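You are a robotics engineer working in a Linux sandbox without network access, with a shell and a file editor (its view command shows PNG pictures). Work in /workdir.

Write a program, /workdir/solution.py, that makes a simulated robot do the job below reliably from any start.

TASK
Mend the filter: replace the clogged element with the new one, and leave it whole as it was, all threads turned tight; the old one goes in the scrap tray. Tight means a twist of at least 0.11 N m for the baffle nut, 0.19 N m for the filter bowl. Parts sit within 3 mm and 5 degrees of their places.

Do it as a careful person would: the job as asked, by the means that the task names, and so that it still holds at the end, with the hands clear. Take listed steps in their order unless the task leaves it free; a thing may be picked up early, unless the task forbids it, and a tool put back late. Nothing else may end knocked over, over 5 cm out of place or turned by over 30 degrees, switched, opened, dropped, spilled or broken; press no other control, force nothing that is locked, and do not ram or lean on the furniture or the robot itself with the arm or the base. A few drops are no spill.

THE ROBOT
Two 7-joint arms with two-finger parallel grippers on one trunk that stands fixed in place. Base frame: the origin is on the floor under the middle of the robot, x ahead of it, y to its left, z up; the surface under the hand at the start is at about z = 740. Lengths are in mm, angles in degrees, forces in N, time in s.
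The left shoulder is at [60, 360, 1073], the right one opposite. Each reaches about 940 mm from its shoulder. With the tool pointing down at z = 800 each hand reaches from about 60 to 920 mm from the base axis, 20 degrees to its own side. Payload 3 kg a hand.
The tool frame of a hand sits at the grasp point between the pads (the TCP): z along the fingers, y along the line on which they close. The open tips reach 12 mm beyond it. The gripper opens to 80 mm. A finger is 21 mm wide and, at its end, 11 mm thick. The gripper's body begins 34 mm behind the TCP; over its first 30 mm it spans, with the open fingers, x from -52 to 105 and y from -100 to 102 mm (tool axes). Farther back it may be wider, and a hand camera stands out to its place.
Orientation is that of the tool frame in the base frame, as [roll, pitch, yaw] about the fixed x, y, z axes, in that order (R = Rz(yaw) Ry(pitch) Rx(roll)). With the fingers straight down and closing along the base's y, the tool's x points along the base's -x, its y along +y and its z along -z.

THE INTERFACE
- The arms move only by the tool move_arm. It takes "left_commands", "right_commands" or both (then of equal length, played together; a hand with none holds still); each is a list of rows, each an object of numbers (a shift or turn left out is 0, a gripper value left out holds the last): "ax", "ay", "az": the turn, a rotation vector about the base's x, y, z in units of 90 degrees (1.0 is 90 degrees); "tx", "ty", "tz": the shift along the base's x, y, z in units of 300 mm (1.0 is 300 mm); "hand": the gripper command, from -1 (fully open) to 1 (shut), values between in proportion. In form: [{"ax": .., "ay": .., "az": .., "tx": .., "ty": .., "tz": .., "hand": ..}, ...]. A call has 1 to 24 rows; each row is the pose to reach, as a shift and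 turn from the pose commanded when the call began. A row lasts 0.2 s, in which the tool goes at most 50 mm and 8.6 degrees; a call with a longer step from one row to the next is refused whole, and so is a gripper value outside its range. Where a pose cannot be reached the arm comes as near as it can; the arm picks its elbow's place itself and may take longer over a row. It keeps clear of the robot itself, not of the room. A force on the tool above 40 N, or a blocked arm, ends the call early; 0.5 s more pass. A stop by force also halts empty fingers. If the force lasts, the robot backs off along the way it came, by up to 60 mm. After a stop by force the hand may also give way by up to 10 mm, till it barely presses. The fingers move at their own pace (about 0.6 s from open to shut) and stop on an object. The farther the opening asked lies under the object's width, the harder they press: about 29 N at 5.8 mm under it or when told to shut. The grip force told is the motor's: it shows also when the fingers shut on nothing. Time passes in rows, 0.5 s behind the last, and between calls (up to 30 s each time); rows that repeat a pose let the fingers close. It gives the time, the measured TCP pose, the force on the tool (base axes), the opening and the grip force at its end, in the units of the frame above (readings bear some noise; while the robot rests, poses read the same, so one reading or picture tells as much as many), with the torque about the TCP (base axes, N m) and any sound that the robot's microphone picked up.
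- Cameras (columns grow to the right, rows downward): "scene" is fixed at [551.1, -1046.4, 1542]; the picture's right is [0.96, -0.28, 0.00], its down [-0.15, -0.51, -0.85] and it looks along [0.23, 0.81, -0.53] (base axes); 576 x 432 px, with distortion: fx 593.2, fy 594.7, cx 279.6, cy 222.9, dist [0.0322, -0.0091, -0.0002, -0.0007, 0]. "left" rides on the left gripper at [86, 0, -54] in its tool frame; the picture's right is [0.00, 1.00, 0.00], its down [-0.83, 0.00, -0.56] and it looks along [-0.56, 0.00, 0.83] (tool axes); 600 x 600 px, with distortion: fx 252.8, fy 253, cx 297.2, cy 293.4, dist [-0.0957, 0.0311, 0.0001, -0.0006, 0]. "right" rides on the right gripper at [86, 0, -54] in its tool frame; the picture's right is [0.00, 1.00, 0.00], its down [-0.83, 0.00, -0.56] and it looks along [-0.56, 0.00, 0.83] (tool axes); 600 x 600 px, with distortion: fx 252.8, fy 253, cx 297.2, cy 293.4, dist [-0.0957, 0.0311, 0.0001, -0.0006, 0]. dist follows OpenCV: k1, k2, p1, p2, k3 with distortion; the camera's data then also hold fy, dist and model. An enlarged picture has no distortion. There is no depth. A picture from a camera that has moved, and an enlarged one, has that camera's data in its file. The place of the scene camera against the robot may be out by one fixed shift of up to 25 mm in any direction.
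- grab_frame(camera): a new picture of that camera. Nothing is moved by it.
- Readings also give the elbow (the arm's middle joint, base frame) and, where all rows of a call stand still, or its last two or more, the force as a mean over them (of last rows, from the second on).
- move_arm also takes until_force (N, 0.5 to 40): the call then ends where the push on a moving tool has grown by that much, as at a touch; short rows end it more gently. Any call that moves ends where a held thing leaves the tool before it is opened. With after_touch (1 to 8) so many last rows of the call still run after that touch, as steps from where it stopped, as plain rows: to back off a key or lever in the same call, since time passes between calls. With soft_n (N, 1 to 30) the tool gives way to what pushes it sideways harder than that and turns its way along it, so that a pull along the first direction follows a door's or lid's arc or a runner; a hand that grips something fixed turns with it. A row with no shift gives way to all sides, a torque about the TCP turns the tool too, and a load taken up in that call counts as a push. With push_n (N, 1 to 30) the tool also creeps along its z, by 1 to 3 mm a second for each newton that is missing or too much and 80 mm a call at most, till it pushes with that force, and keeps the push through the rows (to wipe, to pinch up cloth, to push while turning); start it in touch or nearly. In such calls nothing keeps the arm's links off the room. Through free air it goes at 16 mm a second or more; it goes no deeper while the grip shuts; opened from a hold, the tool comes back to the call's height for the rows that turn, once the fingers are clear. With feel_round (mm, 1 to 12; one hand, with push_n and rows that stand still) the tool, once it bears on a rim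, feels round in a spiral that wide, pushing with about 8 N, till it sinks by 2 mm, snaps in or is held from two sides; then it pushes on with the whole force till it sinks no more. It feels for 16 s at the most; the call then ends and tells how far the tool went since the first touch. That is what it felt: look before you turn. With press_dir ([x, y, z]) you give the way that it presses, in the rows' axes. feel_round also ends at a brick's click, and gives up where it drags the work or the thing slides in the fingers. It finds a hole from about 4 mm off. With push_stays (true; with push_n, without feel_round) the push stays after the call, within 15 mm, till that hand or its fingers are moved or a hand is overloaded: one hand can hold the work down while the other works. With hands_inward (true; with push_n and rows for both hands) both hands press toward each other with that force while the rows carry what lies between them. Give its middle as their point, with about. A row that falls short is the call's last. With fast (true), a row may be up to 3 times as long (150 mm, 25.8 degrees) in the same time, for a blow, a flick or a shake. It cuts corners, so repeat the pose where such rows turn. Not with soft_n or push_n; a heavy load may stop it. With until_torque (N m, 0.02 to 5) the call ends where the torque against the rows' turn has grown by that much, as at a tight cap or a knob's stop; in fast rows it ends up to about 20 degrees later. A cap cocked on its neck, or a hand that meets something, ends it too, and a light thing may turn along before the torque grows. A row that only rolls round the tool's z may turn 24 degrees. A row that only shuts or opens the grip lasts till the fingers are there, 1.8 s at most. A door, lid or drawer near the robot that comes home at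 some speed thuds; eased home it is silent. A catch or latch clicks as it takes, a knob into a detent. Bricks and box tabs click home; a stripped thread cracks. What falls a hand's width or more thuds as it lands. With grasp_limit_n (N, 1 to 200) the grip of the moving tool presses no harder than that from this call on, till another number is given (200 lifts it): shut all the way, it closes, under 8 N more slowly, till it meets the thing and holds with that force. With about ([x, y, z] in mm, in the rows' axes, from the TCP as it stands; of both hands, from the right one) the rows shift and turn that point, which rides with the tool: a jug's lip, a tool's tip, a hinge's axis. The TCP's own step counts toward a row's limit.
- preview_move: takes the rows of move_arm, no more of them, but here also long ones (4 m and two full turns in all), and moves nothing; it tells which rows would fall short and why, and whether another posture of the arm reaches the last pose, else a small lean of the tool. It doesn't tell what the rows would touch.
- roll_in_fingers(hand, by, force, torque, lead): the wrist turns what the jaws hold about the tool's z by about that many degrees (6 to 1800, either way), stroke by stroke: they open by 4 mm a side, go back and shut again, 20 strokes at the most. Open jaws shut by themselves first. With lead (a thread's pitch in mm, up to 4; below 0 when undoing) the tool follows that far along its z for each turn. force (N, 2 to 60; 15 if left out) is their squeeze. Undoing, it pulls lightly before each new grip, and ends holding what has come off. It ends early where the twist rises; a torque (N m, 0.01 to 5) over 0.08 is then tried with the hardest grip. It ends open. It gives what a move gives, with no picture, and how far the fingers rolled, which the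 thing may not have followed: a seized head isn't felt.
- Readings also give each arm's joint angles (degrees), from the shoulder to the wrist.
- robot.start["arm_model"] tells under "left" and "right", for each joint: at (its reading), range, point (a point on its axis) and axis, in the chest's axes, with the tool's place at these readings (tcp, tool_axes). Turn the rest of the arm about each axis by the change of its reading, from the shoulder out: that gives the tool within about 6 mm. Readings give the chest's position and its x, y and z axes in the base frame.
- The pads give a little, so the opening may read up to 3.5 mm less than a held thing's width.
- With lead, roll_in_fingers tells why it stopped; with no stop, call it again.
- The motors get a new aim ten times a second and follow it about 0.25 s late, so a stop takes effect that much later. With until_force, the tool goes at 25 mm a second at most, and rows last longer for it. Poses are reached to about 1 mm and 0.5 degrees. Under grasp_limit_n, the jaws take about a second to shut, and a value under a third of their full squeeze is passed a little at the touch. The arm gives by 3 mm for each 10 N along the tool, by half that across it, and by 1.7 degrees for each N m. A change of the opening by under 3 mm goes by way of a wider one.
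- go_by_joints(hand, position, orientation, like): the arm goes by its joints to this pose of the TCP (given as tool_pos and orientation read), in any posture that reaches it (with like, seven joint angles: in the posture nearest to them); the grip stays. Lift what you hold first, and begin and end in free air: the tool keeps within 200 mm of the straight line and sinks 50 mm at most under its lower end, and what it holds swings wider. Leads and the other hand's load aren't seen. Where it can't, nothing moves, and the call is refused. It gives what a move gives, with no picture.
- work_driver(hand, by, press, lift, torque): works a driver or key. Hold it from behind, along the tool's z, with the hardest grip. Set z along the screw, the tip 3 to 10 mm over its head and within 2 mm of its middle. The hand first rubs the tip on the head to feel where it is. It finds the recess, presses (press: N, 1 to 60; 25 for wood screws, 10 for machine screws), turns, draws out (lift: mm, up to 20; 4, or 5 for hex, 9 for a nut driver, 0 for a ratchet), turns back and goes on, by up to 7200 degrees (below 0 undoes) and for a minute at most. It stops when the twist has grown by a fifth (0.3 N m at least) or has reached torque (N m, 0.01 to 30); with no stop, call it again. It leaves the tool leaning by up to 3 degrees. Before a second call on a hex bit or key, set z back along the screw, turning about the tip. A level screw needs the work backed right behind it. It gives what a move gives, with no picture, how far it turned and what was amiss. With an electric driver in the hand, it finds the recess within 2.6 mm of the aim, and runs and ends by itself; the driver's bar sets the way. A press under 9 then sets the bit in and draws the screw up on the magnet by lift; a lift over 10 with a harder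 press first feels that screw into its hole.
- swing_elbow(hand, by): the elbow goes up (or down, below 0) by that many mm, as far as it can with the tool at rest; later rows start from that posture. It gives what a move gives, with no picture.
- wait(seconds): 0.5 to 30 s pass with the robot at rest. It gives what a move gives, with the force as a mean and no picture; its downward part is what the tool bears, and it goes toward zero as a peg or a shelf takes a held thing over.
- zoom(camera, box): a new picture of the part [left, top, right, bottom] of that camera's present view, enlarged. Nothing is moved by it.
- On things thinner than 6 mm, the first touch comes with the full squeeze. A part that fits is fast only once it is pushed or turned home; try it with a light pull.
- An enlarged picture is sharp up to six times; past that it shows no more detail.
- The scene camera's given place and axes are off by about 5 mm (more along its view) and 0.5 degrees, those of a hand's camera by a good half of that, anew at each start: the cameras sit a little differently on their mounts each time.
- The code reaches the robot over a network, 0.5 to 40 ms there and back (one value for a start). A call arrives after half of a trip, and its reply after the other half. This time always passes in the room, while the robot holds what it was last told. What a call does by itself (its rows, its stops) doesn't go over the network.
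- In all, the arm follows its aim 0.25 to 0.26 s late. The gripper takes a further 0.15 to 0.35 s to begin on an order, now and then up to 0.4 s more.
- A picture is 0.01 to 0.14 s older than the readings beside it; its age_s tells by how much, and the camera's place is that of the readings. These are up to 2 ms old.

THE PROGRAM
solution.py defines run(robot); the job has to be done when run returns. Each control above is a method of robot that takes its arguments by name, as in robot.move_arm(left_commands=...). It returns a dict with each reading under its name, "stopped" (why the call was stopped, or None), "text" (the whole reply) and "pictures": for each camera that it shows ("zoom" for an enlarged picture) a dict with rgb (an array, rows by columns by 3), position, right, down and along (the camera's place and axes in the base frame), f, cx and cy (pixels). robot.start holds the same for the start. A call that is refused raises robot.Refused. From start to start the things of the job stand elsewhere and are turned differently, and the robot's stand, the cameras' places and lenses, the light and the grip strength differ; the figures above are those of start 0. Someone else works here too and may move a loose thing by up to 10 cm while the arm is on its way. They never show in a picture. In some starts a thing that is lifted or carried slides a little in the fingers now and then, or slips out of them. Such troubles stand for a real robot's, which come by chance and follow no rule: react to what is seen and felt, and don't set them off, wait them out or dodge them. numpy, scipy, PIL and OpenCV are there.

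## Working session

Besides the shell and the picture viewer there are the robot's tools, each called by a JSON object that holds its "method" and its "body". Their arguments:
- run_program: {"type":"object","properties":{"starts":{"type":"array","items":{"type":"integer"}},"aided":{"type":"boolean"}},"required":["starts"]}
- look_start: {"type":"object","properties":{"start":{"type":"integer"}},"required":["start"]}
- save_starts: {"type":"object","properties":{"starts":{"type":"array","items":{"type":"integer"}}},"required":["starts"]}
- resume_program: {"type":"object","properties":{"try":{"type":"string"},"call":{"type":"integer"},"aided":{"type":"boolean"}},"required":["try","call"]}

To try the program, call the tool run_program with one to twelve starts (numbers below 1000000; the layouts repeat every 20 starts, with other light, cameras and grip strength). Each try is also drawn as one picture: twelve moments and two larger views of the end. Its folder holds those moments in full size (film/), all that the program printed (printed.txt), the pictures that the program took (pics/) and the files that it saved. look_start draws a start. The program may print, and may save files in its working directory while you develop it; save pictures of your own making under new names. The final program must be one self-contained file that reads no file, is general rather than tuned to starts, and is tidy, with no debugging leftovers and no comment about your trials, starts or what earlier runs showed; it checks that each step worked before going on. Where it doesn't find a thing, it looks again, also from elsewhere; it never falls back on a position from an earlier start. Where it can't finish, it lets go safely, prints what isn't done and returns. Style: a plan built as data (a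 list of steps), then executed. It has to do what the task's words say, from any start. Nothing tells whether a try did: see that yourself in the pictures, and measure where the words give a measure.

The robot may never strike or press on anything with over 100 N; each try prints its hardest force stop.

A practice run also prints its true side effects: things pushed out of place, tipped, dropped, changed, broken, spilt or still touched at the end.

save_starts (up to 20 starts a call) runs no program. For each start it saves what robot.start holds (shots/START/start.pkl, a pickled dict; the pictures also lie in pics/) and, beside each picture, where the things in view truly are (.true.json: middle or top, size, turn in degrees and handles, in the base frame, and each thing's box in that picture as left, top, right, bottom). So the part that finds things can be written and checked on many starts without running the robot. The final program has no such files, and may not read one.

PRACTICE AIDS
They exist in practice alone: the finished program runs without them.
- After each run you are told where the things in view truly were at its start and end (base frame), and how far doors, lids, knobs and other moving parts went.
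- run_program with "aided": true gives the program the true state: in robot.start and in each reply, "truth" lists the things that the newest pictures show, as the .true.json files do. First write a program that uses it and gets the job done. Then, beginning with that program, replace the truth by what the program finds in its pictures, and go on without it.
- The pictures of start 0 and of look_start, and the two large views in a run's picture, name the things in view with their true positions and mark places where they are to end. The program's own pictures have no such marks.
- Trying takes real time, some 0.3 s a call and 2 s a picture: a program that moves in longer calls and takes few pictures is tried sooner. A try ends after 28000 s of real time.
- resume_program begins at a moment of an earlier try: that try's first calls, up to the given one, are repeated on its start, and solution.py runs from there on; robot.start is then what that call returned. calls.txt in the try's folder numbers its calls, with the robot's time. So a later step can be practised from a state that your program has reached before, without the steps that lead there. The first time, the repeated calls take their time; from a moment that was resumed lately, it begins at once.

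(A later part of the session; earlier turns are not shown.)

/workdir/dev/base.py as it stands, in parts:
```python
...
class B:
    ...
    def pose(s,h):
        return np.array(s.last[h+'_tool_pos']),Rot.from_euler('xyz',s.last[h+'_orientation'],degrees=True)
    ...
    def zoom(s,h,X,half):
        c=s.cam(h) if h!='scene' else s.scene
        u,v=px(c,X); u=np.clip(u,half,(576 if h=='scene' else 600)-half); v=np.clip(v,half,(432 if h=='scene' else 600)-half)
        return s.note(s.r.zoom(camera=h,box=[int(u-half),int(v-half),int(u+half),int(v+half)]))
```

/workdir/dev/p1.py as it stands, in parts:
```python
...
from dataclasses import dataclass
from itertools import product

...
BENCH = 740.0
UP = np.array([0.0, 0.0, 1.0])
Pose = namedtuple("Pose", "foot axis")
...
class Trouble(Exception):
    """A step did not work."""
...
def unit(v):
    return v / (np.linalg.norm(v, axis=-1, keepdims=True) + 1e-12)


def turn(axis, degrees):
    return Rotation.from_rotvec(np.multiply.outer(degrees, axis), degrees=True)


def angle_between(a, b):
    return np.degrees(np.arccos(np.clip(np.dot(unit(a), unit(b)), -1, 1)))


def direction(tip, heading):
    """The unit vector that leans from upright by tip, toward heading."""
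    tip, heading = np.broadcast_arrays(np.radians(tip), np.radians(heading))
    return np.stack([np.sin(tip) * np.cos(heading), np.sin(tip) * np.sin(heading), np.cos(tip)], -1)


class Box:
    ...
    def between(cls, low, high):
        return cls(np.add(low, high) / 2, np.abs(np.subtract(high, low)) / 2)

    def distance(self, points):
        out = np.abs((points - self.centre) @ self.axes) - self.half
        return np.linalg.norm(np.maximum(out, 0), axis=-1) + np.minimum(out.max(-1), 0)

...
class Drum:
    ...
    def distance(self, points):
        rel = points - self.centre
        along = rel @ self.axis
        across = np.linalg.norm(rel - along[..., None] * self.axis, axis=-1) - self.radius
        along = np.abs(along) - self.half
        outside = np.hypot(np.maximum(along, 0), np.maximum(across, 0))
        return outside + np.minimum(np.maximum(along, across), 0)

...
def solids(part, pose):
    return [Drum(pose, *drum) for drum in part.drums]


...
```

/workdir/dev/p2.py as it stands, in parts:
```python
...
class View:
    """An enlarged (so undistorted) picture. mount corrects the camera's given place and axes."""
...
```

```bash
cd /workdir && cat > dev/p3.py <<'E'

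# ----------------------------------------------------------------------------- the hands
# A stance is [x, y, z, yaw, lean]: the tool points down at that place, turned by yaw about the
# upright and by lean about its closing line. A hold is a part's pose in the tool's frame.

PAD = np.array([0.0, 0.0, 3.5])
CAMERA = np.array([86.0, 0.0, -54.0])
CAMERA_AXES = np.array([[0, 1, 0], [-0.83, 0, -0.56], [-0.56, 0, 0.83]])
WRIST_PLAY = 150


def attitude(stance):
    return turn(UP, stance[..., 3]) * turn([0, 1, 0], 180 + stance[..., 4])


def raised(stance, mm):
    return stance + np.multiply.outer(mm, [0, 0, 1, 0, 0])


def carried(hold, stance):
    rotation = attitude(stance)
    return Pose(stance[:3] + rotation.apply(hold.foot), rotation.apply(hold.axis))


def hold_of(pose, stance):
    back = attitude(stance).inv()
    return Pose(back.apply(pose.foot - stance[:3]), back.apply(pose.axis))


def hold_at(part, slant, offset=np.zeros(3)):
    """The part between the pads, its axis slanted from the line of the fingers."""
    axis = direction(slant, 0) * [1, 1, -1]
    return Pose(PAD + offset - part.grip * axis, axis)


def slant_of(hold):
    return np.degrees(np.arctan2(hold.axis[0], -hold.axis[2]))


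def stance_for(hold, foot, yaw, lean):
    stance = np.array([*foot, yaw, lean], float)
    stance[:3] -= attitude(stance).apply(hold.foot)
    return stance


def line(start, end, step, twist):
    """The stances from start to end, at most step mm and twist degrees apart."""
    change = end - start
    rows = np.ceil(max(np.linalg.norm(change[:3]) / step, np.linalg.norm(change[3:]) / twist, 1))
    return start + np.outer(np.arange(1, rows + 1) / rows, change)


def fingers(gap):
    """The fingers and the gripper's face, as boxes (from, to) in the tool's frame."""
    return [((-24, -103, -60), (24, 103, -34))] + [
        box for side in (-1, 1) for box in (
            ((-10, side * gap / 2, -8), (10, side * (gap / 2 + 15), 12)),
            ((-11, side * (gap / 2 + 6), -34), (11, side * (gap / 2 + 26), -8)))]


@lru_cache(maxsize=None)
def hand_skin(gap):
    """Points on the gripper, its camera and the wrist, in the tool's frame."""
    boxes = fingers(gap) + [((-30, -103, -112), (30, 103, -60)), ((-53, -17, -82), (-28, 17, -44)),
                            ((30, -16, -84), (111, 16, -48))]
    tool = Pose(np.zeros(3), UP)
    bodies = [Box.between(*box) for box in boxes] + [Drum(tool, 90, -160, -115), Drum(tool, 70, -280, -160)]
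    return np.concatenate([body.skin(14) for body in bodies])


def clearance(stances, skin, obstacles):
    """How near the skin comes, at any of the stances, to the obstacles and to the bench."""
    points = stances[:, None, :3] + skin @ attitude(stances).as_matrix().transpose(0, 2, 1)
    return min(body.distance(points).min() for body in obstacles), points[..., 2].min() - BENCH


class Hand:
    """One arm: it keeps count of the pose that it was last told, which all rows start from."""

    def __init__(self, robot, name, side):
        self.robot, self.name, self.side = robot, name, side
        self.shoulder = robot.start["chest position"] + np.array([60.0, 360 * side, 0])
        self.lens = robot.start["pictures"][name]
        self.mount, self.grey = np.zeros(6), np.zeros(3)
        self.filter_axis = self.part = self.hold = None
        self.reply = robot.start
        self.adopt_measured(-side * 45)

    def reading(self, name):
        return np.array(self.reply[f"{self.name}_{name}"])

    def measured(self):
        return self.reading("tool_pos"), Rotation.from_euler("xyz", self.reading("orientation"), degrees=True)

    def adopt_measured(self, yaw_near):
        self.point, self.rotation = self.measured()
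        closing, along = self.rotation.apply([[0, 1, 0], [0, 0, 1]])
        yaw = yaw_near + wrap(np.degrees(np.arctan2(-closing[0], closing[1])) - yaw_near)
        lean = np.degrees(np.arctan2(-along @ direction(90, yaw), -along[2]))
        self.stance = np.array([*self.point, yaw, lean])

    def middle_yaw(self, place):
        """The yaw at which the wrist stands in the middle of its range."""
        dx, dy = np.moveaxis(place[..., :2] - self.shoulder[:2], -1, 0)
        return np.degrees(np.arctan2(dy, dx)) - 45 * self.side

    def unwrap(self, place, yaw):
        return self.middle_yaw(place) + wrap(yaw - self.middle_yaw(place))

    def spare_reach(self, stance):
        along = attitude(stance).apply([0, 0, 1])
        wrist = stance[..., :3] - 207 * along - self.shoulder
        axial = (wrist * along).sum(-1)
        return 712 - np.hypot(np.linalg.norm(wrist - axial[..., None] * along, axis=-1) - 88, axial)

    def drawn_in(self, stance):
        """The stance, moved toward the shoulder as far as the arm's reach asks."""
        inward = np.r_[unit(self.shoulder[:2] - stance[:2]), 0, 0, 0]
        while self.spare_reach(stance) < 3:
            stance = stance + 5 * inward
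        return stance

    def rows(self, path):
        rows, last = [], np.zeros(3)
        for stance in path:
            spin = (attitude(stance) * self.rotation.inv()).as_rotvec(degrees=True)
            last = min((spin + 360 * k * unit(spin) for k in (0, -1, 1)),
                       key=lambda option: np.linalg.norm(option - last))
            values = np.r_[(stance[:3] - self.point) / 300, last / 90].tolist()
            rows.append(dict(zip(("tx", "ty", "tz", "ax", "ay", "az"), values)))
        return rows

    def send(self, rows, **options):
        self.reply = self.robot.move_arm(**{f"{self.name}_commands": rows}, **options)

    def follow(self, path, **options):
        """Go through the stances. True if a stop that the options ask for cut the way short."""
        for first in range(0, len(path), 24):
            leg = path[first:first + 24]
            self.send(self.rows(leg), **options)
            point, rotation = self.measured()
            lag = (rotation * attitude(leg).inv()).magnitude() * 100 + np.linalg.norm(point - leg[:, :3], axis=1)
            astray = lag[-1] > 12
            if self.reply["stopped"] or astray or "push_n" in options:
                self.adopt_measured(leg[lag.argmin(), 3])
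            else:
                self.stance, self.point, self.rotation = leg[-1], leg[-1, :3], attitude(leg[-1])
            self.check_load()
            if self.reply["stopped"] and options:
                return True
            if (self.reply["stopped"] or astray) and not options:
                raise Trouble(f"the {self.name} hand was held up on its way")
        return False

    def move(self, stance, step=40, twist=8, **options):
        return self.follow(line(self.stance, stance, step, twist), **options)

    def settle(self, stance):
        """Come to rest at the stance, taking out what the count of the pose has drifted."""
        self.move(stance, 15)
        for _ in range(3):
            point, rotation = self.measured()
            error = rotation * self.rotation.inv()
            if np.abs(point - self.point).max() < 0.45 and np.degrees(error.magnitude()) < 0.4:
                break
            self.point = self.point + 0.6 * (point - self.point)
            self.rotation = Rotation.from_rotvec(0.6 * error.as_rotvec()) * self.rotation
            self.follow(np.array([stance, stance]))

    def open(self, gap):
        self.part = self.hold = None
        self.send([{"hand": 1 - min(gap, 80) / 40}])

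    def shut_on(self, part):
        self.send([{"hand": 1}])
        if not part.width - 4.5 < self.reading("finger_gap") < 2 * part.radius + 1.5:
            raise Trouble(f"the fingers did not close on the {part.name}")

    def check_load(self):
        if self.part and self.reading("finger_gap") < self.part.width - 5:
            part, self.part, self.hold = self.part, None, None
            raise Trouble(f"the {part.name} slipped out of the fingers")

    def twist(self, readings):
        """The mean twist with which the held thing resists being screwed down."""
        values = []
        for _ in range(readings):
            self.reply = self.robot.wait(seconds=0.5)
            values.append(self.reading("wrist_torque")[2])
        return np.mean(values)

    def view(self, target=None, radius=None):
        """The camera's whole view, or the part of it that shows so much round the target."""
        middle, half = np.array([300, 300]), 300
        if target is not None:
            point, rotation = self.measured()
            local = CAMERA_AXES @ (rotation.inv().apply(target - point) - CAMERA)
            scale = self.lens["f"] / max(local[2], 1)
            half = int(np.clip(scale * radius, 50, 300))
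            middle = np.clip([self.lens["cx"], self.lens["cy"]] + scale * local[:2], half, 600 - half)
        box = [int(edge) for edge in (*middle - half, *middle + half)]
        return View(self.robot.zoom(camera=self.name, box=box)["pictures"]["zoom"], self.mount, self.grey)

    def blinkers(self):
        """What of the hand and its load stands in its own camera's way."""
        point, rotation = self.measured()
        boxes = [Box.between(*box) for box in fingers(self.reading("finger_gap"))]
        own = [Box(point + rotation.apply(box.centre), box.half + 2, rotation) for box in boxes]
        return own + (solids(self.part, carried(self.hold, self.stance)) if self.part else [])

    def skin(self):
        """Points on the hand and its load, in the tool's frame."""
        load = solids(self.part, self.hold) if self.part else []
        return np.concatenate([hand_skin(80)] + [drum.skin(10) for drum in load])
E
python3 - <<'E'
s=open('/workdir/dev/p1.py').read()
s=s.replace("from itertools import product","from functools import lru_cache\nfrom itertools import product")
s=s.replace('''def angle_between(a, b):''','''def wrap(degrees):
    return (degrees + 180) % 360 - 180


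def angle_between(a, b):''')
open('/workdir/dev/p1.py','w').write(s)
E
```

```text
(no output)
```

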